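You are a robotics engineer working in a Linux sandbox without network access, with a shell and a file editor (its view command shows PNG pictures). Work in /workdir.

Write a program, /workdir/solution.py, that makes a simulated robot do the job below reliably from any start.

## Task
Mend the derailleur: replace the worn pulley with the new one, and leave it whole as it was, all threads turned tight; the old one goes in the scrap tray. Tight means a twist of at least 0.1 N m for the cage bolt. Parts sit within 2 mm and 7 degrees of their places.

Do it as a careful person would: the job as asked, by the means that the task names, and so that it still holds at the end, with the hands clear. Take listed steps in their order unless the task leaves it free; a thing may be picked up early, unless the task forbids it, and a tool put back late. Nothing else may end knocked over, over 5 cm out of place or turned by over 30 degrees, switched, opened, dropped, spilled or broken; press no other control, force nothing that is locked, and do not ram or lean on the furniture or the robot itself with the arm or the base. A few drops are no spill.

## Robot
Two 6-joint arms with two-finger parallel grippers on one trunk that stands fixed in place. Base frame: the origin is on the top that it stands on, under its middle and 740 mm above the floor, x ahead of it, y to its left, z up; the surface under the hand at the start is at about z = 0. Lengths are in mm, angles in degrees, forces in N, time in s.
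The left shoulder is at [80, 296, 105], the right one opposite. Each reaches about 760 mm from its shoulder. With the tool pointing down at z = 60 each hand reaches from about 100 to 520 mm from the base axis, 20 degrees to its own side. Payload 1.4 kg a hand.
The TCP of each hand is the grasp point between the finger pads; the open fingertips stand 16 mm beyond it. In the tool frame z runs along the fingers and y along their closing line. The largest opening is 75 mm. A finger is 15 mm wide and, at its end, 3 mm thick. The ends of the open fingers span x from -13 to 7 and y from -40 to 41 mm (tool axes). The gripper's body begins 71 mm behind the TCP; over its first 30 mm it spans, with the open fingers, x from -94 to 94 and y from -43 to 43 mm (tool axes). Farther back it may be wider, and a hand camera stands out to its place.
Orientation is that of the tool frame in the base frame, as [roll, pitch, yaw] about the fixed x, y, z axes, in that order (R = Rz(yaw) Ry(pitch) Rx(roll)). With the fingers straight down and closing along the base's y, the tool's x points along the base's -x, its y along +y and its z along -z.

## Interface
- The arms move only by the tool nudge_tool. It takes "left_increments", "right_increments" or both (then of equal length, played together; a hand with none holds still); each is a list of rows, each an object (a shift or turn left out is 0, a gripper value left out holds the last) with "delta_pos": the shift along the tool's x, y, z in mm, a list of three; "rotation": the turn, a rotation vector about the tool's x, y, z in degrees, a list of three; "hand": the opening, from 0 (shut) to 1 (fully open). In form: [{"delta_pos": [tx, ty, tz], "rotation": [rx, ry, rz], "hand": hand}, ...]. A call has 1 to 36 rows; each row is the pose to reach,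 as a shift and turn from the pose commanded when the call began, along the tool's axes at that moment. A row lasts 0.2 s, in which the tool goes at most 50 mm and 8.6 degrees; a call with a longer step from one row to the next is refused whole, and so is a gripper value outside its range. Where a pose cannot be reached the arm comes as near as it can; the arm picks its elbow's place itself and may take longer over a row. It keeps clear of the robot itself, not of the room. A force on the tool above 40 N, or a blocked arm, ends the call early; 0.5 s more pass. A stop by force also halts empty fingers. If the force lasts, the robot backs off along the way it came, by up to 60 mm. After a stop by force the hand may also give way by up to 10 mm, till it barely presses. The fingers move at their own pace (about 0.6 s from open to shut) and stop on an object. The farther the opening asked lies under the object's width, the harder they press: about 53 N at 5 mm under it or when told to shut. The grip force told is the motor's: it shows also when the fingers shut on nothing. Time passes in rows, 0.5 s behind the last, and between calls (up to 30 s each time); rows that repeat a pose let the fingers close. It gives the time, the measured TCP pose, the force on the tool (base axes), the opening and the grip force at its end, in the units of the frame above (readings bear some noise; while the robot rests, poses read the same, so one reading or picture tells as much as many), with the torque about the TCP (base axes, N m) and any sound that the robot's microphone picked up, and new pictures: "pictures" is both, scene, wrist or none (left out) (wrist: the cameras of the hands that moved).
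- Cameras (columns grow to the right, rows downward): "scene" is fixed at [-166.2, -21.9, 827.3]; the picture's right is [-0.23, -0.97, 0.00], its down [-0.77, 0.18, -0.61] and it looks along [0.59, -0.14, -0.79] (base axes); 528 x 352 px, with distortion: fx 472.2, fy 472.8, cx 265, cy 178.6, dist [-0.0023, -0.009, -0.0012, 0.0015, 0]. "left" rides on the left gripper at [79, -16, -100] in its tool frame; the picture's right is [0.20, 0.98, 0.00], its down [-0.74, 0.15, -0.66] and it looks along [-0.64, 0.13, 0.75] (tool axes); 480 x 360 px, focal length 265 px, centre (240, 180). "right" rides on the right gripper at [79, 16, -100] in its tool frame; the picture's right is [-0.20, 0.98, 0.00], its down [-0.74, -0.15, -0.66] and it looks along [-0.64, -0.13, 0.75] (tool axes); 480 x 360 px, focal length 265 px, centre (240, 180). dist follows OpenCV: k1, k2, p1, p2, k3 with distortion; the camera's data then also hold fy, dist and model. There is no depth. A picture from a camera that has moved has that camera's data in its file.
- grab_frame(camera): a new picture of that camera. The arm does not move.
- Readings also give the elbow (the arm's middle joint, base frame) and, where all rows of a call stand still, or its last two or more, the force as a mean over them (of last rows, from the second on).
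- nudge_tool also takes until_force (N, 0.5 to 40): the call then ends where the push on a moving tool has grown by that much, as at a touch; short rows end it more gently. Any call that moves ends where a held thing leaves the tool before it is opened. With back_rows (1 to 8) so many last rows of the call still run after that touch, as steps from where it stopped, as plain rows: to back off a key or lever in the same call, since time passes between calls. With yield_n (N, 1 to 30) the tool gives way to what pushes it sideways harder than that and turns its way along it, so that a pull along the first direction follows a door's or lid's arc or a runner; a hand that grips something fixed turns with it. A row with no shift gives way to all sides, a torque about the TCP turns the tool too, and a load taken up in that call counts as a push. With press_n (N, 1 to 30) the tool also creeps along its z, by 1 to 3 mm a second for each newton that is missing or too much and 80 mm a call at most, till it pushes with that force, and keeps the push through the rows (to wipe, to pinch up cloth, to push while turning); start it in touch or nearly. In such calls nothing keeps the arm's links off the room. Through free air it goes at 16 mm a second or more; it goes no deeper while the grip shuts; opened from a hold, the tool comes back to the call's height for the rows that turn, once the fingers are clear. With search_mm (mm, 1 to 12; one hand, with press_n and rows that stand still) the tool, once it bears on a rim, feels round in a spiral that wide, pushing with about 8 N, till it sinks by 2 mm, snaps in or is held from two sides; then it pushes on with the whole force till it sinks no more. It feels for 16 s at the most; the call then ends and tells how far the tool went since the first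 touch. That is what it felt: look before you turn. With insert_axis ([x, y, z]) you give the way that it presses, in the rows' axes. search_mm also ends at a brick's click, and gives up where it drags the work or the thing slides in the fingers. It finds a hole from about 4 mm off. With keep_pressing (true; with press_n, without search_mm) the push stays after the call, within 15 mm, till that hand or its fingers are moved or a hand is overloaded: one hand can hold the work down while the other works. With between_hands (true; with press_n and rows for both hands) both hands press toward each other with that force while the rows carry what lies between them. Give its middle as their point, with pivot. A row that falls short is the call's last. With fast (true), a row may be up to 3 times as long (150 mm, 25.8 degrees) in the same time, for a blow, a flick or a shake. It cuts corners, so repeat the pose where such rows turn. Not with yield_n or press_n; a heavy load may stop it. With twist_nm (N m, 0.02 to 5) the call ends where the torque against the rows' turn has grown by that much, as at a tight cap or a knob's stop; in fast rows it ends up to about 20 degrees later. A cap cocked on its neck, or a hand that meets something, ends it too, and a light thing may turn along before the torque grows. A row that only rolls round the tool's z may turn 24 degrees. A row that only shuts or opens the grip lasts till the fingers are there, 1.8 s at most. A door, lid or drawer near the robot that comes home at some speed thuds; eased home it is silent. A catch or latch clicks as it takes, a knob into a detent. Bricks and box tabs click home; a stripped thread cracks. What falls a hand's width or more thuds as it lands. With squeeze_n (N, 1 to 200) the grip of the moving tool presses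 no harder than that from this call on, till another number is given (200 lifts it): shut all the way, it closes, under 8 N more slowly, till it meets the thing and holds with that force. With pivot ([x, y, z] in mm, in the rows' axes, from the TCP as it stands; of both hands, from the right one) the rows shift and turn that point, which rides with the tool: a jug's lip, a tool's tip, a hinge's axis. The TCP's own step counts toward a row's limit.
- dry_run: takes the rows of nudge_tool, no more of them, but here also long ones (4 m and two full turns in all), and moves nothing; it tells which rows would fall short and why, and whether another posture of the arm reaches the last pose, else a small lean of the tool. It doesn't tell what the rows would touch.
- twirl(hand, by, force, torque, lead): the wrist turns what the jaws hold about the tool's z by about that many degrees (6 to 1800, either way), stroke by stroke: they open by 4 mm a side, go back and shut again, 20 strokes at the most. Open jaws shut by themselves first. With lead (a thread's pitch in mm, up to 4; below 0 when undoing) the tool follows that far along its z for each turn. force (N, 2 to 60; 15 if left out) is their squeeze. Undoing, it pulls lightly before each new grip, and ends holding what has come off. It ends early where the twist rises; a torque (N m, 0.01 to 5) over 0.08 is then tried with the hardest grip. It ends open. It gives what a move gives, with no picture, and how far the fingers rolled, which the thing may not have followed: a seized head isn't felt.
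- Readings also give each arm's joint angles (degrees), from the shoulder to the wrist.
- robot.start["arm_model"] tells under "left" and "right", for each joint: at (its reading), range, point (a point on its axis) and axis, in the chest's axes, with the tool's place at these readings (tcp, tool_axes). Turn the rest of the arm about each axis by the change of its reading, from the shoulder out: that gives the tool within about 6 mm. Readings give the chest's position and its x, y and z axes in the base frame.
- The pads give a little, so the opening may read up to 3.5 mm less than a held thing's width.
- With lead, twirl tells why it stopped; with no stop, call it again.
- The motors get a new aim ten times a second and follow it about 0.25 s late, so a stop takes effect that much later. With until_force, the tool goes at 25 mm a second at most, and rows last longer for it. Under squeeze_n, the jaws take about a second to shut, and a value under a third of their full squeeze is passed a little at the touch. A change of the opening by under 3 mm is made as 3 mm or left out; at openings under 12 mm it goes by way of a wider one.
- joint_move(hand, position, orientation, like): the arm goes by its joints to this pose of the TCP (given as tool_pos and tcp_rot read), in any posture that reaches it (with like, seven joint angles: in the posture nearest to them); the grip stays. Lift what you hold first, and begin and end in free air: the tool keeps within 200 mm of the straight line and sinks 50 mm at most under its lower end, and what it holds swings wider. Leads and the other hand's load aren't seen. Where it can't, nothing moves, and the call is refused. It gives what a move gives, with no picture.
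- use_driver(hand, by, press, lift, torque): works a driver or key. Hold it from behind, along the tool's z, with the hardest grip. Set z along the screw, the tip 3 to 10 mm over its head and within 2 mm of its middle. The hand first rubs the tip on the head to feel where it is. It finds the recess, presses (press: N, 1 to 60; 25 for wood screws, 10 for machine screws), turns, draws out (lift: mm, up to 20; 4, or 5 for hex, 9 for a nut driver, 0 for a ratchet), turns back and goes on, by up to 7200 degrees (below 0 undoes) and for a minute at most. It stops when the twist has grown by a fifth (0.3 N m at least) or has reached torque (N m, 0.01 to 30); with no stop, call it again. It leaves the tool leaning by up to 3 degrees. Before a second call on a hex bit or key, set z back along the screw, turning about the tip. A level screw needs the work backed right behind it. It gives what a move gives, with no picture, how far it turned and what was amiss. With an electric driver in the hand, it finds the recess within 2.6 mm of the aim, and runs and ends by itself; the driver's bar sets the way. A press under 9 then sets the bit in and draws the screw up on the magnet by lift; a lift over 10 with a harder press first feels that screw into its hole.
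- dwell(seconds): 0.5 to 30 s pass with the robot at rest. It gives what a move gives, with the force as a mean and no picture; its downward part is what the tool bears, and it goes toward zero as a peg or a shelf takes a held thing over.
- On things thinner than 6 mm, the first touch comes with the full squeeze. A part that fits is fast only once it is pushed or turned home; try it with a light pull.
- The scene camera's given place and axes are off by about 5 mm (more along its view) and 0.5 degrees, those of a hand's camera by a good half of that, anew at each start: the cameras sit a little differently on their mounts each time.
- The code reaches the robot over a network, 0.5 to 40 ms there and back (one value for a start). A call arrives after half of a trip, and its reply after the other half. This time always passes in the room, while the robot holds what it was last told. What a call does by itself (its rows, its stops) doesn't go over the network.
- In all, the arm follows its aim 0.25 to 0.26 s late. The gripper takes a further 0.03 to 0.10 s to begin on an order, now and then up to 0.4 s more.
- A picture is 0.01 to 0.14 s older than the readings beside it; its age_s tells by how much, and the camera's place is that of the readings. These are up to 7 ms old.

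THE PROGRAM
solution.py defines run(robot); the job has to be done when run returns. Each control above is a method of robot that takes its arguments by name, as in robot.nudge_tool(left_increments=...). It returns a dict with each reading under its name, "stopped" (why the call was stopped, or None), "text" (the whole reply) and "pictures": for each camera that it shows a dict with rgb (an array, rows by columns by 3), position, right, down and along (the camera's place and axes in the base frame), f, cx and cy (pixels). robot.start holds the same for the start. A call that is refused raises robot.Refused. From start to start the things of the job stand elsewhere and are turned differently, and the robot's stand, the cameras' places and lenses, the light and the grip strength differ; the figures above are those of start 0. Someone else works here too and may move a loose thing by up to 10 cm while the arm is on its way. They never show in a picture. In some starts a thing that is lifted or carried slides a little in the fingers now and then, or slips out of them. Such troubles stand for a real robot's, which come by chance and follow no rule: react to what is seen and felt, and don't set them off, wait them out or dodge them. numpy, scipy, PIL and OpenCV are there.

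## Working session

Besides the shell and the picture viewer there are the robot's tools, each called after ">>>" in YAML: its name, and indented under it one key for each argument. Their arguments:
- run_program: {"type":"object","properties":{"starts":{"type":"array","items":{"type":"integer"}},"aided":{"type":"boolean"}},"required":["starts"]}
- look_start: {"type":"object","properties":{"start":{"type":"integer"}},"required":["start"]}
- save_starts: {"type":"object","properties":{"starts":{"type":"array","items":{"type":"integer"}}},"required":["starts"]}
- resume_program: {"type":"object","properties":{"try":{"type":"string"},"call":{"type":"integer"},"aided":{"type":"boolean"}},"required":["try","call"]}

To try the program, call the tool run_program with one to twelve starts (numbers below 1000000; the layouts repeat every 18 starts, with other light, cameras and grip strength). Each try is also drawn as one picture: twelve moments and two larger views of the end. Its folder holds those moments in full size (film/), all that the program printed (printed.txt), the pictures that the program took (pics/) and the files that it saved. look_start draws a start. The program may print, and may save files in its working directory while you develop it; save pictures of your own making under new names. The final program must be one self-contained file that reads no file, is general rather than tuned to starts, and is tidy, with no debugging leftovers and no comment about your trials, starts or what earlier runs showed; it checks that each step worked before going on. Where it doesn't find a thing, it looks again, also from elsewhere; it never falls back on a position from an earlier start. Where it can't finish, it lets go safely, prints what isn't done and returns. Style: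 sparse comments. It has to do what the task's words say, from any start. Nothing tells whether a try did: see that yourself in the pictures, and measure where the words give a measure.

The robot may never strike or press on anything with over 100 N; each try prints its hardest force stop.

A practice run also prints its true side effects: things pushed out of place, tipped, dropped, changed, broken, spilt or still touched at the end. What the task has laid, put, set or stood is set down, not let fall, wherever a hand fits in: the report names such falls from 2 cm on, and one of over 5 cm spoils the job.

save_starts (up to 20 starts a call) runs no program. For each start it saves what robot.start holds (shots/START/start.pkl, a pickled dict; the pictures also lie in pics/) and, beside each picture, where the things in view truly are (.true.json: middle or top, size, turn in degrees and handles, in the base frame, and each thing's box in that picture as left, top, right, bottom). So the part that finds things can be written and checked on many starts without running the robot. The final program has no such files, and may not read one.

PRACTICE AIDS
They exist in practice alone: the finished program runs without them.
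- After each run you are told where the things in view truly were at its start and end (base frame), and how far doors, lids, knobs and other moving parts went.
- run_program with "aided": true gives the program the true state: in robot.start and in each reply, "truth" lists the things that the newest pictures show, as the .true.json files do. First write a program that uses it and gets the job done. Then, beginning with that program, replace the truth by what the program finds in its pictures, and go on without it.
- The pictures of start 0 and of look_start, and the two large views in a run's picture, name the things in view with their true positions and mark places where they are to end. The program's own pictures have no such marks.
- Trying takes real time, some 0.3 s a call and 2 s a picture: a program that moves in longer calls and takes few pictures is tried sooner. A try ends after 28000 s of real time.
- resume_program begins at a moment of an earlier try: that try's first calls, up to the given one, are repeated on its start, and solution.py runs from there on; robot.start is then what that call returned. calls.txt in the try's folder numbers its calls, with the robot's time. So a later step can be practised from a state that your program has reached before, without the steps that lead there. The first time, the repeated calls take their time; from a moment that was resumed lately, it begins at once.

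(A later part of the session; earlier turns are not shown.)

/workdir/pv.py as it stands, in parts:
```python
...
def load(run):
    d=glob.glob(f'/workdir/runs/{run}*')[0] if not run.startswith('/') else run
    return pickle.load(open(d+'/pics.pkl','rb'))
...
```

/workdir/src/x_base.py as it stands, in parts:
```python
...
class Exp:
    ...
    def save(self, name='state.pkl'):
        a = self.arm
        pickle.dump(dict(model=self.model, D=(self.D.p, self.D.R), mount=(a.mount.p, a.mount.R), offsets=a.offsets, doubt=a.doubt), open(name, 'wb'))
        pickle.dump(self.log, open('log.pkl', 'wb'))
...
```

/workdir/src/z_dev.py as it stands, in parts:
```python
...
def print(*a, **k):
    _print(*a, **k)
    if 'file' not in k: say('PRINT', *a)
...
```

View /workdir/runs/046_start75/film.png

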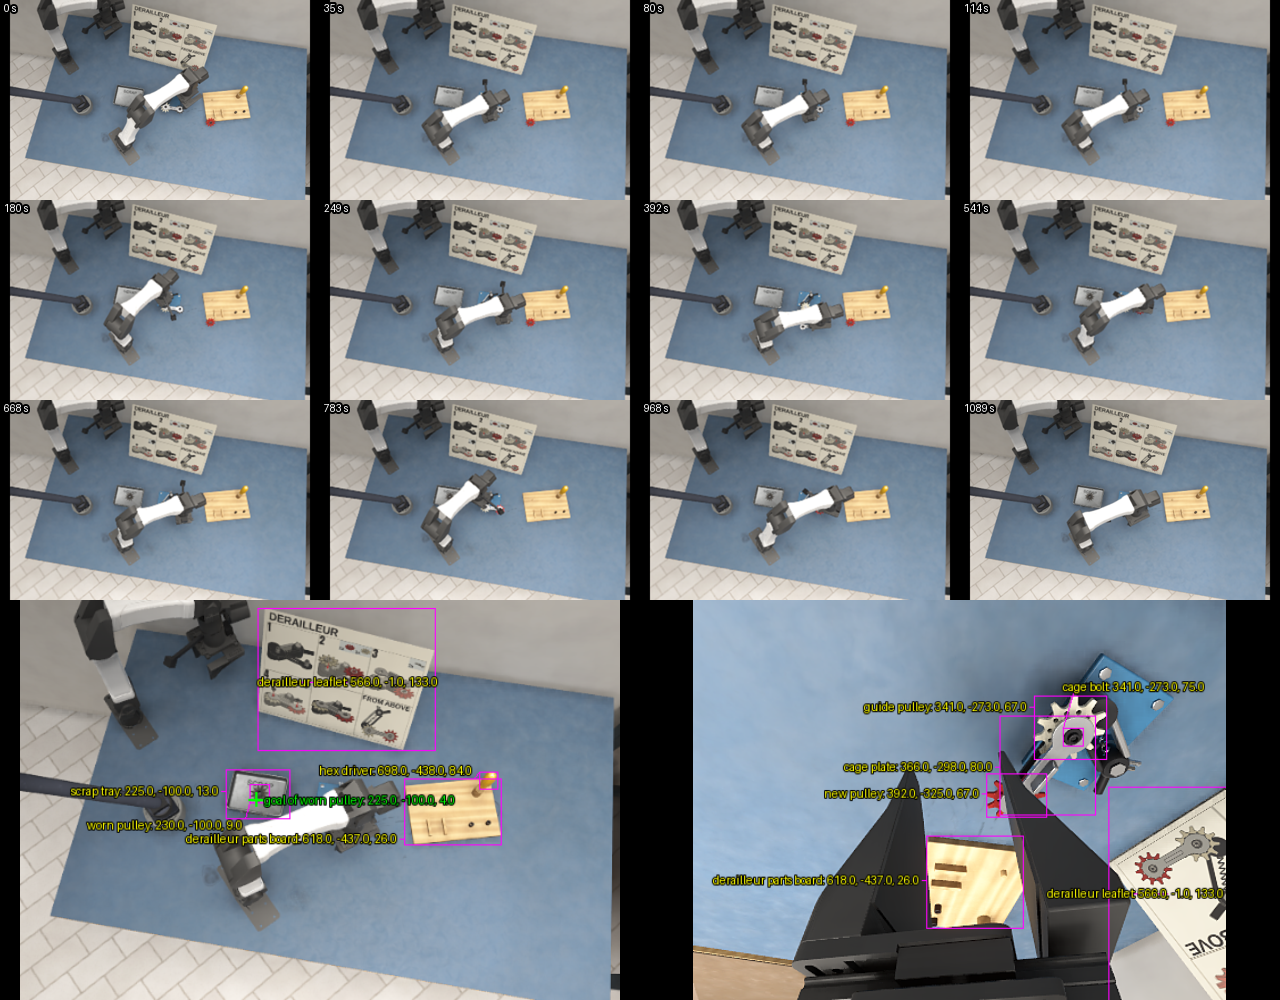

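```bash
cd /workdir; ls runs/046_start84 runs/046_start84/film; ls runs/046_start84/pics | wc -l; cat runs/046_start84/printed.txt; tail -5 runs/046_start84/calls.txt; python3 - <<'E'
import pickle,glob
for f in sorted(glob.glob('runs/04[34]_*/pics.pkl')):
    try: S=pickle.load(open(f,'rb'))
    except Exception as e: print(f,e); continue
    for e in S['pics'][::-1]:
        b=[t for t in e['truth'] or [] if 'bolt' in t['name']]
        if len(b)==2:
            print(f,[(t.get('centre'),t.get('yaw'),{k:v for k,v in t.items() if k not in('centre','yaw','name','box','size','tilt')}) for t in b]); break
E
```

```text
runs/046_start84:
calls.txt
film
film.png
pics
printed.txt
solution.py

runs/046_start84/film:
00_0s.png
01_35s.png
02_85s.png
03_125s.png
04_176s.png
05_246s.png
06_383s.png
07_528s.png
08_651s.png
09_765s.png
10_956s.png
11_1093s.png
224
A cage bolt holds a twist of 0.17 N m.
A cage bolt holds a twist of 0.17 N m.
882 1086.8 s nudge_tool
883 1088.2 s nudge_tool
884 1088.2 s grab_frame
885 1089.3 s nudge_tool
886 1093.5 s nudge_tool
runs/043_start40/pics.pkl [([341.0, -202.0, 75.0], -123.0, {'foot_top_z': [68.0, 81.0]}), ([392.0, -253.0, 75.0], -107.0, {'foot_top_z': [68.0, 81.0]})]
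runs/043_start42/pics.pkl [([308.0, -240.0, 85.0], -99.0, {'foot_top_z': [78.0, 92.0]}), ([358.0, -291.0, 85.0], -71.0, {'foot_top_z': [78.0, 91.0]})]
runs/043_start44/pics.pkl [([341.0, -202.0, 75.0], -102.0, {'foot_top_z': [68.0, 81.0]}), ([392.0, -253.0, 75.0], -93.0, {'foot_top_z': [68.0, 81.0]})]
runs/043_start45/pics.pkl [([270.0, -273.0, 75.0], -76.0, {'foot_top_z': [68.0, 81.0]}), ([321.0, -324.0, 75.0], -95.0, {'foot_top_z': [68.0, 81.0]})]
runs/043_start49/pics.pkl [([341.0, -273.0, 75.0], 65.0, {'foot_top_z': [68.0, 81.0]}), ([392.0, -324.0, 75.0], -119.0, {'foot_top_z': [68.0, 81.0]})]
runs/043_start50/pics.pkl [([341.0, -202.0, 75.0], -128.0, {'foot_top_z': [68.0, 81.0]}), ([392.0, -253.0, 75.0], -99.0, {'foot_top_z': [68.0, 81.0]})]
runs/043_start53/pics.pkl [([305.0, -238.0, 75.0], -142.0, {'foot_top_z': [68.0, 81.0]}), ([356.0, -288.0, 75.0], -153.0, {'foot_top_z': [68.0, 81.0]})]
runs/044_start54/pics.pkl [([341.0, -202.0, 75.0], -137.0, {'foot_top_z': [68.0, 81.0]}), ([392.0, -253.0, 75.0], -171.0, {'foot_top_z': [68.0, 81.0]})]
runs/044_start55/pics.pkl [([341.0, -202.0, 75.0], -63.0, {'foot_top_z': [68.0, 81.0]}), ([392.0, -253.0, 75.0], -148.0, {'foot_top_z': [68.0, 81.0]})]
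runs/044_start57/pics.pkl [([341.0, -273.0, 75.0], -113.0, {'foot_top_z': [68.0, 81.0]}), ([392.0, -324.0, 76.0], 107.0, {'foot_top_z': [69.0, 82.0]})]
runs/044_start63/pics.pkl [([270.0, -273.0, 75.0], -159.0, {'foot_top_z': [68.0, 81.0]}), ([321.0, -324.0, 75.0], -177.0, {'foot_top_z': [68.0, 81.0]})]
runs/044_start64/pics.pkl [([270.0, -273.0, 75.0], -174.0, {'foot_top_z': [68.0, 81.0]}), ([321.0, -324.0, 75.0], -118.0, {'foot_top_z': [68.0, 81.0]})]
runs/044_start69/pics.pkl [([427.0, -288.0, 79.0], 45.0, {'foot_top_z': [73.0, 86.0]}), ([442.0, -251.0, 15.0], -124.0, {'foot_top_z': [8.0, 21.0]})]
```

```bash
cd /workdir && for r in 043_start49 044_start57 044_start54; do echo "## $r"; grep -E "=====|truth cage bolt|PRINT" runs/$r/trace.txt | sed 's/  */ /g; s/truth cage bolt//' | awk '/=====/{printf "\n%s: ", $0; next}{printf "%s |", $0}' | cut -c1-900; echo; done
```

```text
## 043_start49

===== 0 finding the parts after call 0 0:   [ 0. 0. 75.] -45.0 0 |  [72.1 0. 75. ] -45.0 0 |
===== 1 undoing the first cage bolt after call 30 29:   [ 0. 0. 75.] 169.0 0 |  [ 0. 0. 76.] 49.0 0 |  [ 0. 0. 76.] -71.0 0 |  [ 0. 0. 77.] 168.0 0 |  [ 0. 0. 77.] 47.0 0 |  [ 0. 0. 78.] -80.0 0 |  [ 0. 0. 78.] 149.0 0 |  [ 0. 0. 79.] 19.0 0 |  [ 0. 0. 79.] -108.0 0 |  [ 0. 0. 79.] 123.0 0 |  [ 0. 0. 79.] 99.0 0 |
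===== 2 undoing the second cage bolt after call 131 164:   [72.1 0. 75. ] -173.0 0 |  [72.1 0. 76. ] 54.0 0 |  [72.1 0. 76. ] -83.0 0 |  [72.1 0. 77. ] 145.0 0 |  [72.1 0. 77. ] 10.0 0 |  [72.1 0. 78. ] -122.0 0 |  [72.1 0. 78. ] 98.0 0 |  [72.1 0. 79. ] -23.0 0 |  [72.1 0. 79. ] -156.0 0 |  [72.1 0. 79. ] 80.0 0 |  [72.1 0. 79. ] -85.0 0 |
===== 3 taking the cage plate off after call 237 339:   [ 0. 0. 91.] 99.0 0 |
===== 4 scrapping the worn pulley after call 266 382:   [ -0.7 -95.5 7. ] 114.0 0 |  [ 69.3 -76.4 7. ] -70.0 0 |
===== 5 fitting the new pulley after call 300 420: 
===== 6 putting the cage plate back after call 346 465:   [ -0.7 -95.5 18. ] 114.0 1 |  [ 0.7 -0.7 104. ] 99.0 0 |  [ 0.7 2.1 87. ] 99.0 0 |  [ 0.7 2.1 85. ] 99.0 0 |  [ 0. 0. 79.] 100.0 0 |  [72.1 0. 79. ] -86.0 0 |
===== 7 running the second cage bolt in after call 425 553:   [72.1 0. 79. ] 49.0 0 |  [72.1 0. 78. ] -179.0 0 |  [72.1 0. 78. ] -44.0 0 |  [72.1 0. 77. ] 81.0 0 |  [72.1 0. 77. ] -147.0 0 |  [72.1 0. 76. ] -12.0 0 |  [72.1 0. 76. ] 111.0 0 |  [72.1 0. 75. ] -116.0 0 |  [72.1 0. 75. ] 22.0 0 |  [72.1 0. 75. ] -119.0 0 |
===== 8 running the first cage bolt in after call 539 1492:   [ 0. 0. 79.] -126.0 0 |  [ 0. 0. 78.] 1.0 0 |  [ 0. 0. 78.] 130.0 0 |  [ 0. 0. 77.] -91.0 0 |  [ 0. 0. 77.] 36.0 0 |  [ 0. 0. 76.] 166.0 0 |  [ 0. 0. 76.] -62.0 0 |  [ 0. 0. 75.] 65.0 0 |  [ 0. 0. 75.] -151.0 0 |  [ 0. 0. 75.] 69.0 0 |  [ 0. 0. 75.] 70.0 0 |  [ 0. 0. 75.] 73.0 0 |
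===== 9 tightening the first cage bolt after call 699 2327: PRINT A cage bolt holds a twist of 0.15 N m. |
===== 10 tightening the second cage bolt after call 755 2400: PRINT A cage bolt holds a twist of 0.15 N m. |PRINT ran through |
===== end 810 2474: 

## 044_start57

===== 0 finding the parts after call 0 0:   [ 0. 0. 75.] -45.0 0 |  [72.1 0. 75. ] -45.0 0 |
===== 1 undoing the first cage bolt after call 30 20:   [ 0. 0. 75.] 154.0 0 |  [ 0. 0. 76.] 19.0 0 |  [ 0. 0. 76.] -101.0 0 |  [ 0. 0. 77.] 138.0 0 |  [ 0. 0. 77.] 19.0 0 |  [ 0. 0. 78.] -101.0 0 |  [ 0. 0. 78.] 138.0 0 |  [ 0. 0. 79.] 19.0 0 |  [ 0. 0. 79.] -101.0 0 |  [ 0. 0. 79.] 137.0 0 |  [ 0. 0. 79.] -87.0 0 |
===== 2 undoing the second cage bolt after call 134 127:   [72.1 0. 75. ] -157.0 0 |  [72.1 0. 76. ] 67.0 0 |  [72.1 0. 76. ] -53.0 0 |  [72.1 0. 77. ] -175.0 0 |  [72.1 0. 77. ] 58.0 0 |  [72.1 0. 78. ] -73.0 0 |  [72.1 0. 78. ] 157.0 0 |  [72.1 0. 79. ] 37.0 0 |  [72.1 0. 79. ] -97.0 0 |  [72.1 0. 79. ] 127.0 0 |  [72.1 0. 79. ] -69.0 0 |
===== 3 taking the cage plate off after call 246 237:   [-0.7 0.7 90. ] -87.0 1 |  [72.1 0. 89. ] -69.0 1 |
===== 4 scrapping the worn pulley after call 275 260:   [ 71.4 -77.1 7. ] -54.0 0 |
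===== 5 fitting the new pulley after call 309 291: 
===== 6 putting the cage plate back after call 359 344:   [ 1.4 -96.2 7. ] -72.0 0 |  [ -0.7 -99.7 19. ] -71.0 1 |  [ 0. -2.8 104. ] -87.0 1 |  [-0.7 -0.7 86. ] -87.0 1 |  [-0.7 -0.7 84. ] -87.0 0 |
===== 7 running the second cage bolt in after call 443 432:   [72.1 0. 79. ] 59.0 0 |  [72.1 0. 78. ] -167.0 0 |  [72.1 0. 78. ] -41.0 0 |  [72.1 0. 77. ] 87.0 0 |  [72.1 0. 77. ] -140.0 0 |  [72.1 0. 76. ] -12.0 0 |  [72.1 0. 76. ] 107.0 0 |
===== 8 running the first cage bolt in after call 511 488:   [ 0. 0. 79.] 43.0 0 |  [ 0. 0. 78.] 174.0 0 |  [ 0. 0. 78.] -64.0 0 |  [ 0. 0. 77.] 62.0 0 |  [ 0. 0. 77.] -167.0 0 |  [ 0. 0. 76.] -36.0 0 |  [ 0. 0. 76.] 88.0 0 |
===== 9 tightening the first cage bolt after call 586 542:   [ 0. 0. 75.] -94.0 0 |  [ 0. 0. 75.] 86.0 0 |  [ 0. 0. 75.] -93.0 0 |  [ 0. 0. 75.] -113.0 0 |PRINT A cage bolt holds a twist of 0.15 N m. |
===== 10 tightening the second cage bolt after call 690 654:   [72.1 0. 75. ] -102.0 0 |  [72.1 0. 75. ] 77.0 0 |  [72.1 0. 75. ] -95.0 0 |PRINT A cage bolt holds a twist of 0.16 N m. |PRINT ran through |
===== end 781 755: 

## 044_start54

===== 0 finding the parts after call 0 0:   [-0.7 0.7 75. ] -45.0 0 |  [71.4 0.7 75. ] -45.0 0 |
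===== 1 undoing the first cage bolt after call 30 20:   [-0.7 0.7 75. ] 168.0 0 |  [-0.7 0.7 76. ] 47.0 0 |  [-0.7 0.7 76. ] -88.0 0 |  [-0.7 0.7 77. ] 145.0 0 |  [-0.7 0.7 77. ] 14.0 0 |  [-0.7 0.7 78. ] -118.0 0 |  [-0.7 0.7 78. ] 115.0 0 |  [-0.7 0.7 79. ] -12.0 0 |  [-0.7 0.7 79. ] -148.0 0 |  [-0.7 0.7 79. ] 90.0 0 |  [-0.7 0.7 79. ] -109.0 0 |
===== 2 undoing the second cage bolt after call 139 134:   [71.4 0.7 75. ] -175.0 0 |  [71.4 0.7 76. ] 35.0 0 |  [71.4 0.7 76. ] -97.0 0 |  [71.4 0.7 77. ] 137.0 0 |  [71.4 0.7 77. ] 10.0 0 |  [71.4 0.7 78. ] -142.0 0 |  [71.4 0.7 78. ] 81.0 0 |  [71.4 0.7 79. ] -40.0 0 |  [71.4 0.7 79. ] -166.0 0 |  [71.4 0.7 79. ] 65.0 0 |  [71.4 0.7 79. ] -145.0 0 |
===== 3 taking the cage plate off after call 249 239:   [-0.7 0.7 91. ] -109.0 0 |  [71.4 0.7 90. ] -145.0 0 |
===== 4 scrapping the worn pulley after call 274 269:   [ 2.8 -94.8 7. ] -94.0 0 |  [ 72.1 -76.4 7. ] -130.0 0 |
===== 5 fitting the new pulley after call 309 295: 
===== 6 putting the cage plate back after call 359 340:   [ 3.5 -95.5 18. ] -94.0 0 |  [ 73.5 -76.4 17. ] -130.0 0 |  [ 1.4 0. 104. ] -110.0 0 |  [ 74.2 -0.7 104. ] -146.0 0 |  [ 0.7 2.1 87. ] -110.0 0 |  [72.8 0.7 87. ] -146.0 0 |  [ 0.7 2.1 86. ] -110.0 0 |  [72.8 0.7 86. ] -146.0 0 |  [-0.7 0.7 79. ] -111.0 0 |  [71.4 0.7 79. ] -146.0 0 |
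===== 7 running the second cage bolt in after call 451 415:   [71.4 0.7 79. ] -18.0 0 |  [71.4 0.7 78. ] 114.0 0 |  [71.4 0.7 78. ] -119.0 0 |  [71.4 0.7 77. ] 8.0 0 |  [71.4 0.7 77. ] 140.0 0 |  [71.4 0.7 76. ] -91.0 0 |
===== 8 running the first cage bolt in after call 521 484:   [-0.7 0.7 79. ] 15.0 0 |  [-0.7 0.7 78. ] 143.0 0 |  [-0.7 0.7 78. ] -84.0 0 |  [-0.7 0.7 77. ] 43.0 0 |  [-0.7 0.7 77. ] 170.0 0 |  [-0.7 0.7 76. ] -61.0 0 |  [-0.7 0.7 76. ] 71.0 0 |
===== 9 tightening the first cage bolt after call 593 535:   [-0.7 0.7 76. ] -77.0 0 |  [-0.7 0.7 75. ] 103.0 0 |  [-0.7 0.7 75. ] -77.0 0 |  [-0.7 0.7 75. ] -137.0 0 |PRINT A cage bolt holds a twist of 0.17 N m. |
===== 10 tightening the second cage bolt after call 707 654:   [71.4 0.7 76. ] 91.0 0 |  [71.4 0.7 76. ] -89.0 0 |  [71.4 0.7 75. ] 91.0 0 |  [71.4 0.7 75. ] -89.0 0 |  [71.4 0.7 75. ] -171.0 0 |PRINT A cage bolt holds a twist of 0.17 N m. |PRINT ran through |
===== end 836 799: 
```

>>> run_program:
  starts: [89,72,73,77,78,79]

```text
start 89: the program ran to its end; ended at 999 s after 777 calls; force stops 0; side effects: none; picture: runs/047_start89/film.png
truly, at the start (base frame, mm): guide pulley middle [306.0, -238.0, 67.0], turned -45.0 degrees; new pulley middle [409.0, -255.0, 7.0], turned 2.0 degrees; cage plate middle [331.0, -263.0, 80.0], turned -45.0 degrees; cage bolt middle [305.0, -238.0, 75.0], turned -45.0 degrees; cage bolt middle [356.0, -288.0, 75.0], turned -45.0 degrees; worn pulley middle [357.0, -289.0, 67.0], turned -45.0 degrees; scrap tray top [190.0, -65.0, 4.0], turned -45.0 degrees; derailleur parts board middle [574.0, -433.0, 26.0], turned -21.0 degrees; derailleur leaflet middle [472.0, -16.0, 133.0], turned -43.0 degrees; scrap tray middle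 [190.0, -65.0, 13.0], turned -45.0 degrees
truly, at the end (base frame, mm): guide pulley middle [306.0, -238.0, 67.0], turned -45.0 degrees; new pulley middle [357.0, -289.0, 67.0], turned 0.0 degrees; cage plate middle [331.0, -263.0, 80.0], turned -46.0 degrees; cage bolt middle [305.0, -238.0, 75.0], turned -176.0 degrees; cage bolt middle [356.0, -288.0, 75.0], turned -169.0 degrees; worn pulley middle [189.0, -66.0, 9.0], turned 31.0 degrees; scrap tray top [190.0, -65.0, 4.0], turned -45.0 degrees; derailleur leaflet middle [472.0, -16.0, 133.0], turned -43.0 degrees; scrap tray middle [190.0, -65.0, 13.0], turned -45.0 degrees; derailleur parts board middle [574.0, -433.0, 26.0], turned -21.0 degrees; hex driver middle [653.0, -420.0, 84.0], turned -21.0 degrees
A cage bolt holds a twist of 0.18 N m.
A cage bolt holds a twist of 0.17 N m.

start 72: the program ran to its end; ended at 1079 s after 892 calls; force stops 0; side effects: none; picture: runs/047_start72/film.png
truly, at the start (base frame, mm): guide pulley middle [341.0, -203.0, 67.0], turned -45.0 degrees; new pulley middle [472.0, -211.0, 5.0], turned -21.0 degrees; cage plate middle [366.0, -228.0, 80.0], turned -45.0 degrees; cage bolt middle [341.0, -202.0, 75.0], turned -45.0 degrees; cage bolt middle [392.0, -253.0, 75.0], turned -45.0 degrees; worn pulley middle [392.0, -254.0, 67.0], turned -45.0 degrees; scrap tray top [225.0, -30.0, 4.0], turned -45.0 degrees; derailleur parts board middle [539.0, -408.0, 26.0], turned -22.0 degrees; hex driver middle [619.0, -397.0, 84.0], turned -22.0 degrees; derailleur leaflet middle [624.0, -85.0, 133.0], turned -55.0 degrees; scrap tray middle [225.0, -30.0, 13.0], turned -45.0 degrees
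truly, at the end (base frame, mm): guide pulley middle [341.0, -203.0, 67.0], turned -47.0 degrees; new pulley middle [392.0, -253.0, 67.0], turned -20.0 degrees; cage plate middle [366.0, -228.0, 80.0], turned -46.0 degrees; cage bolt middle [341.0, -202.0, 75.0], turned -142.0 degrees; cage bolt middle [392.0, -253.0, 75.0], turned -137.0 degrees; worn pulley middle [226.0, -27.0, 9.0], turned 14.0 degrees; scrap tray top [225.0, -30.0, 4.0], turned -45.0 degrees; derailleur parts board middle [539.0, -408.0, 26.0], turned -22.0 degrees; scrap tray middle [225.0, -30.0, 13.0], turned -45.0 degrees; hex driver middle [619.0, -397.0, 84.0], turned -22.0 degrees; derailleur leaflet middle [624.0, -85.0, 133.0], turned -55.0 degrees
A cage bolt holds a twist of 0.15 N m.
A cage bolt holds a twist of 0.17 N m.

start 73: the program ran to its end; ended at 975 s after 776 calls; force stops 0; side effects: none; picture: runs/047_start73/film.png
truly, at the start (base frame, mm): guide pulley middle [341.0, -203.0, 67.0], turned -45.0 degrees; new pulley middle [360.0, -281.0, 5.0], turned -11.0 degrees; cage plate middle [366.0, -228.0, 80.0], turned -45.0 degrees; cage bolt middle [341.0, -202.0, 75.0], turned -45.0 degrees; cage bolt middle [392.0, -253.0, 75.0], turned -45.0 degrees; worn pulley middle [392.0, -254.0, 67.0], turned -45.0 degrees; scrap tray top [225.0, -30.0, 4.0], turned -45.0 degrees; derailleur parts board middle [564.0, -419.0, 26.0], turned -66.0 degrees; hex driver middle [629.0, -467.0, 84.0], turned -66.0 degrees; scrap tray middle [225.0, -30.0, 13.0], turned -45.0 degrees; derailleur leaflet middle [567.0, 33.0, 133.0], turned -36.0 degrees
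truly, at the end (base frame, mm): guide pulley middle [341.0, -203.0, 67.0], turned -45.0 degrees; new pulley middle [391.0, -253.0, 67.0], turned 109.0 degrees; cage plate middle [366.0, -227.0, 80.0], turned -46.0 degrees; cage bolt middle [341.0, -202.0, 75.0], turned -147.0 degrees; cage bolt middle [392.0, -253.0, 75.0], turned -151.0 degrees; worn pulley middle [225.0, -29.0, 9.0], turned 15.0 degrees; scrap tray top [225.0, -30.0, 4.0], turned -45.0 degrees; derailleur parts board middle [564.0, -419.0, 26.0], turned -66.0 degrees; scrap tray middle [225.0, -30.0, 13.0], turned -45.0 degrees; derailleur leaflet middle [567.0, 33.0, 133.0], turned -36.0 degrees
A cage bolt holds a twist of 0.18 N m.
A cage bolt holds a twist of 0.17 N m.

start 77: the program ran to its end; ended at 1041 s after 832 calls; force stops 0; side effects: none; picture: runs/047_start77/film.png
truly, at the start (base frame, mm): guide pulley middle [341.0, -203.0, 67.0], turned -45.0 degrees; new pulley middle [493.0, -222.0, 5.0], turned 134.0 degrees; cage plate middle [366.0, -228.0, 80.0], turned -45.0 degrees; cage bolt middle [341.0, -202.0, 75.0], turned -45.0 degrees; cage bolt middle [392.0, -253.0, 75.0], turned -45.0 degrees; worn pulley middle [392.0, -254.0, 67.0], turned -45.0 degrees; scrap tray top [225.0, -30.0, 4.0], turned -45.0 degrees; derailleur parts board middle [604.0, -381.0, 26.0], turned -29.0 degrees; derailleur leaflet middle [512.0, 65.0, 133.0], turned -30.0 degrees; scrap tray middle [225.0, -30.0, 13.0], turned -45.0 degrees
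truly, at the end (base frame, mm): guide pulley middle [341.0, -203.0, 67.0], turned -45.0 degrees; new pulley middle [391.0, -253.0, 67.0], turned 127.0 degrees; cage plate middle [366.0, -228.0, 80.0], turned -46.0 degrees; cage bolt middle [341.0, -202.0, 75.0], turned -146.0 degrees; cage bolt middle [392.0, -253.0, 75.0], turned -170.0 degrees; worn pulley middle [227.0, -31.0, 9.0], turned 13.0 degrees; scrap tray top [225.0, -30.0, 4.0], turned -45.0 degrees; derailleur leaflet middle [512.0, 65.0, 133.0], turned -30.0 degrees; scrap tray middle [225.0, -30.0, 13.0], turned -45.0 degrees; derailleur parts board middle [604.0, -381.0, 26.0], turned -29.0 degrees; hex driver middle [685.0, -380.0, 84.0], turned -29.0 degrees
A cage bolt holds a twist of 0.17 N m.
A cage bolt holds a twist of 0.17 N m.

start 78: the program ran to its end; ended at 1037 s after 821 calls; force stops 0; side effects: none; picture: runs/047_start78/film.png
truly, at the start (base frame, mm): guide pulley middle [306.0, -238.0, 67.0], turned -45.0 degrees; new pulley middle [274.0, -368.0, 5.0], turned -166.0 degrees; cage plate middle [331.0, -263.0, 80.0], turned -45.0 degrees; cage bolt middle [305.0, -238.0, 75.0], turned -45.0 degrees; cage bolt middle [356.0, -288.0, 75.0], turned -45.0 degrees; worn pulley middle [357.0, -289.0, 67.0], turned -45.0 degrees; scrap tray top [190.0, -65.0, 4.0], turned -45.0 degrees; derailleur parts board middle [596.0, -371.0, 26.0], turned -41.0 degrees; hex driver middle [675.0, -387.0, 84.0], turned -41.0 degrees; derailleur leaflet middle [585.0, -59.0, 133.0], turned -44.0 degrees; scrap tray middle [190.0, -65.0, 13.0], turned -45.0 degrees
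truly, at the end (base frame, mm): guide pulley middle [306.0, -238.0, 67.0], turned -45.0 degrees; new pulley middle [356.0, -289.0, 67.0], turned -142.0 degrees; cage plate middle [331.0, -263.0, 80.0], turned -45.0 degrees; cage bolt middle [305.0, -238.0, 75.0], turned -115.0 degrees; cage bolt middle [356.0, -288.0, 75.0], turned -136.0 degrees; scrap tray middle [190.0, -65.0, 13.0], turned -45.0 degrees; derailleur parts board middle [596.0, -371.0, 26.0], turned -41.0 degrees; derailleur leaflet middle [585.0, -59.0, 133.0], turned -44.0 degrees; hex driver middle [675.0, -387.0, 84.0], turned -41.0 degrees
A cage bolt holds a twist of 0.16 N m.
A cage bolt holds a twist of 0.18 N m.

start 79: the program ran to its end; ended at 1077 s after 855 calls; force stops 0; side effects: none; picture: runs/047_start79/film.png
truly, at the start (base frame, mm): guide pulley middle [341.0, -203.0, 67.0], turned -45.0 degrees; new pulley middle [395.0, -304.0, 5.0], turned -155.0 degrees; cage plate middle [366.0, -228.0, 80.0], turned -45.0 degrees; cage bolt middle [392.0, -253.0, 75.0], turned -45.0 degrees; worn pulley middle [392.0, -254.0, 67.0], turned -45.0 degrees; scrap tray top [225.0, -30.0, 4.0], turned -45.0 degrees; derailleur parts board middle [637.0, -373.0, 26.0], turned -58.0 degrees; scrap tray middle [225.0, -30.0, 13.0], turned -45.0 degrees; derailleur leaflet middle [580.0, 29.0, 133.0], turned -39.0 degrees
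truly, at the end (base frame, mm): guide pulley middle [341.0, -203.0, 67.0], turned -45.0 degrees; new pulley middle [391.0, -253.0, 67.0], turned -98.0 degrees; cage plate middle [366.0, -227.0, 80.0], turned -46.0 degrees; cage bolt middle [341.0, -202.0, 75.0], turned -159.0 degrees; cage bolt middle [392.0, -253.0, 75.0], turned 5.0 degrees; worn pulley middle [227.0, -32.0, 9.0], turned 16.0 degrees; scrap tray top [225.0, -30.0, 4.0], turned -45.0 degrees; scrap tray middle [225.0, -30.0, 13.0], turned -45.0 degrees; derailleur parts board middle [637.0, -373.0, 26.0], turned -58.0 degrees; derailleur leaflet middle [580.0, 29.0, 133.0], turned -39.0 degrees; hex driver middle [708.0, -412.0, 84.0], turned -58.0 degrees
A cage bolt holds a twist of 0.18 N m.
A cage bolt holds a twist of 0.19 N m.
```

View /workdir/runs/047_start78/film.png

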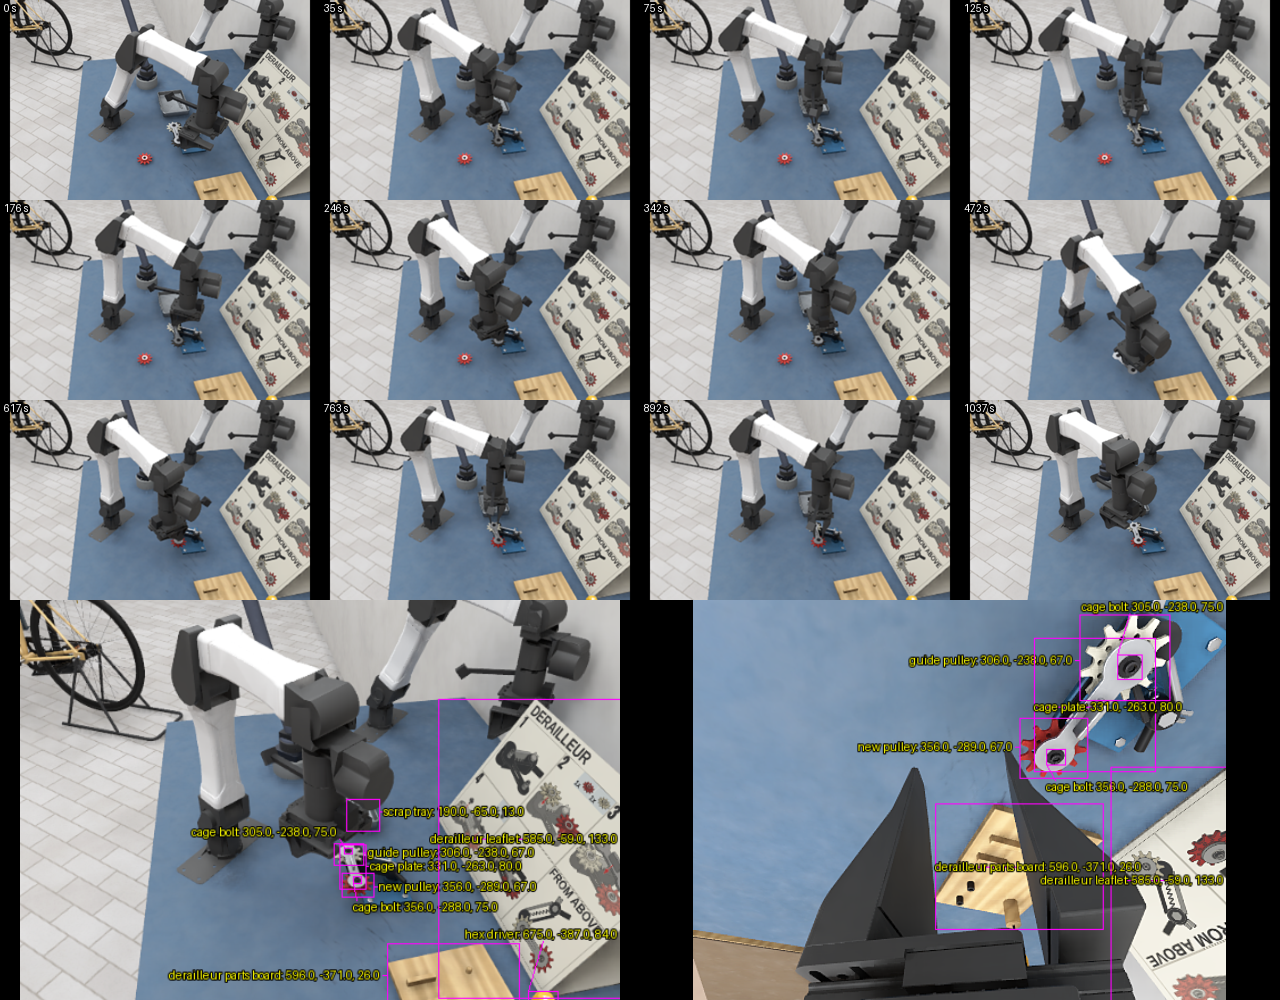

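```bash
cd /workdir && ls runs/047_start78/pics | head -4; python3 - <<'E'
import glob,json,numpy as np
from PIL import Image
fs=sorted(glob.glob('runs/047_start78/pics/*right.png'))
sel=[]
for f in fs:
    j=json.load(open(f[:-4]+'.json'))
    p=np.array(j.get('position',j.get('pos',[0,0,0])))
    if np.linalg.norm(p[:2]-[190,-65])<130: sel.append(f); print(f,p)
ims=[Image.open(f) for f in sel[-2:]]
m=Image.new('RGB',(480*len(ims),360))
for i,im in enumerate(ims): m.paste(im,(480*i,0))
m.save('tmp/m.png')
E
```

```text
000_left.json
000_left.png
000_right.json
000_right.png
runs/047_start78/pics/018_right.png [ 126.7 -176.4  265.7]
runs/047_start78/pics/350_right.png [ 124.2 -117.1  244.8]
runs/047_start78/pics/358_right.png [ 125.  -117.4  175.8]
```

View /workdir/tmp/m.png

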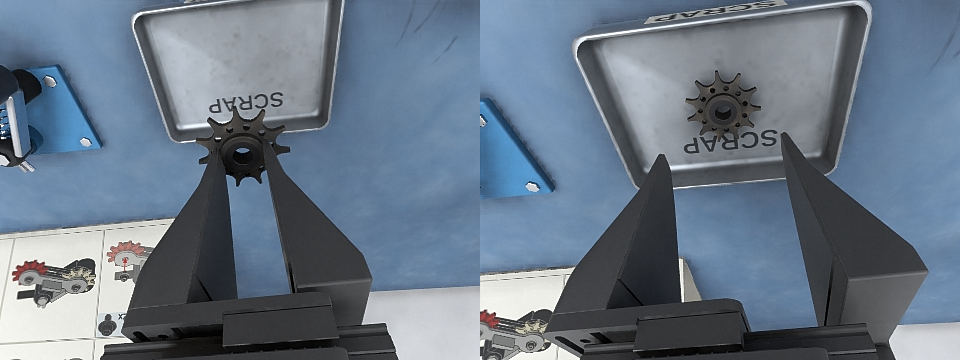

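>>> run_program:
  starts: [80,81,82,85,86,88]

```text
start 80: the program ran to its end; ended at 1080 s after 851 calls; force stops 0; side effects: none; picture: runs/048_start80/film.png
truly, at the start (base frame, mm): guide pulley middle [341.0, -203.0, 67.0], turned -45.0 degrees; new pulley middle [291.0, -319.0, 5.0], turned -126.0 degrees; cage plate middle [366.0, -228.0, 80.0], turned -45.0 degrees; cage bolt middle [392.0, -253.0, 75.0], turned -45.0 degrees; worn pulley middle [392.0, -254.0, 67.0], turned -45.0 degrees; scrap tray top [225.0, -30.0, 4.0], turned -45.0 degrees; derailleur parts board middle [585.0, -416.0, 26.0], turned -12.0 degrees; scrap tray middle [225.0, -30.0, 13.0], turned -45.0 degrees; derailleur leaflet middle [528.0, 23.0, 133.0], turned -50.0 degrees
truly, at the end (base frame, mm): guide pulley middle [341.0, -203.0, 67.0], turned -45.0 degrees; new pulley middle [392.0, -254.0, 67.0], turned -100.0 degrees; cage plate middle [366.0, -228.0, 80.0], turned -46.0 degrees; cage bolt middle [341.0, -202.0, 75.0], turned -79.0 degrees; cage bolt middle [392.0, -253.0, 75.0], turned -117.0 degrees; worn pulley middle [225.0, -27.0, 9.0], turned 14.0 degrees; scrap tray top [225.0, -30.0, 4.0], turned -45.0 degrees; derailleur parts board middle [585.0, -416.0, 26.0], turned -12.0 degrees; scrap tray middle [225.0, -30.0, 13.0], turned -45.0 degrees; derailleur leaflet middle [528.0, 23.0, 133.0], turned -50.0 degrees; hex driver middle [662.0, -392.0, 84.0], turned -12.0 degrees
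A cage bolt holds a twist of 0.18 N m.
A cage bolt holds a twist of 0.17 N m.

start 81: the program ran to its end; ended at 1024 s after 807 calls; force stops 0; side effects: none; picture: runs/048_start81/film.png
truly, at the start (base frame, mm): guide pulley middle [270.0, -273.0, 67.0], turned -45.0 degrees; new pulley middle [482.0, -320.0, 5.0], turned -40.0 degrees; cage plate middle [296.0, -298.0, 80.0], turned -45.0 degrees; cage bolt middle [270.0, -273.0, 75.0], turned -45.0 degrees; cage bolt middle [321.0, -324.0, 75.0], turned -45.0 degrees; worn pulley middle [321.0, -324.0, 67.0], turned -45.0 degrees; scrap tray top [154.0, -100.0, 4.0], turned -45.0 degrees; derailleur parts board middle [409.0, -526.0, 26.0], turned -73.0 degrees; hex driver middle [468.0, -581.0, 84.0], turned -73.0 degrees; derailleur leaflet middle [514.0, -10.0, 133.0], turned -49.0 degrees; scrap tray middle [154.0, -100.0, 13.0], turned -45.0 degrees
truly, at the end (base frame, mm): guide pulley middle [270.0, -273.0, 67.0], turned -45.0 degrees; new pulley middle [321.0, -324.0, 67.0], turned -34.0 degrees; cage plate middle [296.0, -299.0, 80.0], turned -45.0 degrees; cage bolt middle [270.0, -273.0, 75.0], turned -96.0 degrees; cage bolt middle [321.0, -324.0, 75.0], turned -150.0 degrees; worn pulley middle [159.0, -93.0, 9.0], turned 36.0 degrees; scrap tray top [154.0, -100.0, 4.0], turned -45.0 degrees; derailleur parts board middle [409.0, -526.0, 26.0], turned -73.0 degrees; hex driver middle [468.0, -581.0, 84.0], turned -73.0 degrees; scrap tray middle [154.0, -100.0, 13.0], turned -45.0 degrees; derailleur leaflet middle [514.0, -10.0, 133.0], turned -49.0 degrees
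A cage bolt holds a twist of 0.16 N m.
A cage bolt holds a twist of 0.17 N m.

start 82: the program ran to its end; ended at 979 s after 766 calls; force stops 0; side effects: none; picture: runs/048_start82/film.png
truly, at the start (base frame, mm): guide pulley middle [270.0, -273.0, 67.0], turned -45.0 degrees; new pulley middle [503.0, -437.0, 17.0], turned -10.0 degrees; cage plate middle [296.0, -298.0, 80.0], turned -45.0 degrees; cage bolt middle [321.0, -324.0, 75.0], turned -45.0 degrees; worn pulley middle [321.0, -324.0, 67.0], turned -45.0 degrees; scrap tray top [154.0, -100.0, 4.0], turned -45.0 degrees; derailleur parts board middle [516.0, -416.0, 26.0], turned -47.0 degrees; hex driver middle [592.0, -440.0, 84.0], turned -47.0 degrees; derailleur leaflet middle [377.0, -40.0, 133.0], turned -44.0 degrees; scrap tray middle [154.0, -100.0, 13.0], turned -45.0 degrees
truly, at the end (base frame, mm): guide pulley middle [270.0, -273.0, 67.0], turned -45.0 degrees; new pulley middle [321.0, -323.0, 67.0], turned 68.0 degrees; cage plate middle [296.0, -299.0, 80.0], turned -46.0 degrees; cage bolt middle [270.0, -273.0, 75.0], turned -79.0 degrees; cage bolt middle [321.0, -324.0, 75.0], turned -83.0 degrees; worn pulley middle [161.0, -94.0, 9.0], turned 34.0 degrees; scrap tray top [154.0, -100.0, 4.0], turned -45.0 degrees; derailleur parts board middle [516.0, -416.0, 26.0], turned -47.0 degrees; derailleur leaflet middle [377.0, -40.0, 133.0], turned -44.0 degrees; scrap tray middle [154.0, -100.0, 13.0], turned -45.0 degrees; hex driver middle [592.0, -440.0, 84.0], turned -47.0 degrees
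A cage bolt holds a twist of 0.17 N m.
A cage bolt holds a twist of 0.16 N m.

start 85: the program ran to its end; ended at 972 s after 781 calls; force stops 0; side effects: none; picture: runs/048_start85/film.png
truly, at the start (base frame, mm): guide pulley middle [341.0, -273.0, 67.0], turned -45.0 degrees; new pulley middle [556.0, -308.0, 5.0], turned 40.0 degrees; cage plate middle [366.0, -298.0, 80.0], turned -45.0 degrees; cage bolt middle [341.0, -273.0, 75.0], turned -45.0 degrees; cage bolt middle [392.0, -324.0, 75.0], turned -45.0 degrees; worn pulley middle [392.0, -324.0, 67.0], turned -45.0 degrees; scrap tray top [225.0, -100.0, 4.0], turned -45.0 degrees; scrap tray middle [225.0, -100.0, 13.0], turned -45.0 degrees; derailleur leaflet middle [560.0, -52.0, 133.0], turned -48.0 degrees; derailleur parts board middle [523.0, -535.0, 26.0], turned -61.0 degrees; hex driver middle [591.0, -578.0, 84.0], turned -61.0 degrees
truly, at the end (base frame, mm): guide pulley middle [341.0, -273.0, 67.0], turned -45.0 degrees; new pulley middle [392.0, -324.0, 67.0], turned -62.0 degrees; cage plate middle [366.0, -299.0, 80.0], turned -45.0 degrees; cage bolt middle [341.0, -273.0, 75.0], turned -157.0 degrees; cage bolt middle [392.0, -324.0, 75.0], turned -155.0 degrees; worn pulley middle [226.0, -100.0, 9.0], turned 18.0 degrees; scrap tray top [225.0, -100.0, 4.0], turned -45.0 degrees; scrap tray middle [225.0, -100.0, 13.0], turned -45.0 degrees; derailleur leaflet middle [560.0, -52.0, 133.0], turned -48.0 degrees; derailleur parts board middle [523.0, -535.0, 26.0], turned -61.0 degrees; hex driver middle [591.0, -578.0, 84.0], turned -61.0 degrees
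A cage bolt holds a twist of 0.14 N m.
A cage bolt holds a twist of 0.19 N m.

start 86: the program ran to its end; ended at 1005 s after 792 calls; force stops 0; side effects: none; picture: runs/048_start86/film.png
truly, at the start (base frame, mm): guide pulley middle [341.0, -203.0, 67.0], turned -45.0 degrees; new pulley middle [296.0, -323.0, 5.0], turned 93.0 degrees; cage plate middle [366.0, -228.0, 80.0], turned -45.0 degrees; cage bolt middle [392.0, -253.0, 75.0], turned -45.0 degrees; worn pulley middle [392.0, -254.0, 67.0], turned -45.0 degrees; scrap tray top [225.0, -30.0, 4.0], turned -45.0 degrees; derailleur parts board middle [454.0, -421.0, 26.0], turned -46.0 degrees; hex driver middle [531.0, -443.0, 84.0], turned -46.0 degrees; scrap tray middle [225.0, -30.0, 13.0], turned -45.0 degrees; derailleur leaflet middle [649.0, -27.0, 133.0], turned -37.0 degrees
truly, at the end (base frame, mm): guide pulley middle [341.0, -203.0, 67.0], turned -45.0 degrees; new pulley middle [391.0, -253.0, 67.0], turned 127.0 degrees; cage plate middle [366.0, -228.0, 80.0], turned -45.0 degrees; cage bolt middle [341.0, -202.0, 75.0], turned -170.0 degrees; cage bolt middle [392.0, -253.0, 75.0], turned -161.0 degrees; worn pulley middle [222.0, -28.0, 9.0], turned 23.0 degrees; scrap tray top [225.0, -30.0, 4.0], turned -45.0 degrees; derailleur parts board middle [454.0, -421.0, 26.0], turned -46.0 degrees; hex driver middle [531.0, -443.0, 84.0], turned -46.0 degrees; scrap tray middle [225.0, -30.0, 13.0], turned -45.0 degrees; derailleur leaflet middle [649.0, -27.0, 133.0], turned -37.0 degrees
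A cage bolt holds a twist of 0.17 N m.
A cage bolt holds a twist of 0.17 N m.

start 88: the program ran to its end; ended at 1003 s after 796 calls; force stops 0; side effects: none; picture: runs/048_start88/film.png
truly, at the start (base frame, mm): guide pulley middle [341.0, -203.0, 67.0], turned -45.0 degrees; new pulley middle [559.0, -167.0, 5.0], turned -99.0 degrees; cage plate middle [366.0, -228.0, 80.0], turned -45.0 degrees; cage bolt middle [341.0, -202.0, 75.0], turned -45.0 degrees; cage bolt middle [392.0, -253.0, 75.0], turned -45.0 degrees; worn pulley middle [392.0, -254.0, 67.0], turned -45.0 degrees; scrap tray top [225.0, -30.0, 4.0], turned -45.0 degrees; derailleur parts board middle [608.0, -396.0, 26.0], turned -28.0 degrees; hex driver middle [688.0, -393.0, 84.0], turned -28.0 degrees; scrap tray middle [225.0, -30.0, 13.0], turned -45.0 degrees; derailleur leaflet middle [641.0, -33.0, 133.0], turned -44.0 degrees
truly, at the end (base frame, mm): guide pulley middle [341.0, -202.0, 67.0], turned -45.0 degrees; new pulley middle [391.0, -253.0, 67.0], turned 139.0 degrees; cage plate middle [366.0, -228.0, 80.0], turned -45.0 degrees; cage bolt middle [341.0, -202.0, 75.0], turned -137.0 degrees; cage bolt middle [392.0, -253.0, 75.0], turned -145.0 degrees; worn pulley middle [227.0, -33.0, 9.0], turned 15.0 degrees; scrap tray top [225.0, -30.0, 4.0], turned -45.0 degrees; scrap tray middle [225.0, -30.0, 13.0], turned -45.0 degrees; derailleur leaflet middle [641.0, -33.0, 133.0], turned -44.0 degrees; derailleur parts board middle [608.0, -396.0, 26.0], turned -28.0 degrees; hex driver middle [688.0, -393.0, 84.0], turned -28.0 degrees
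A cage bolt holds a twist of 0.18 N m.
A cage bolt holds a twist of 0.18 N m.
```

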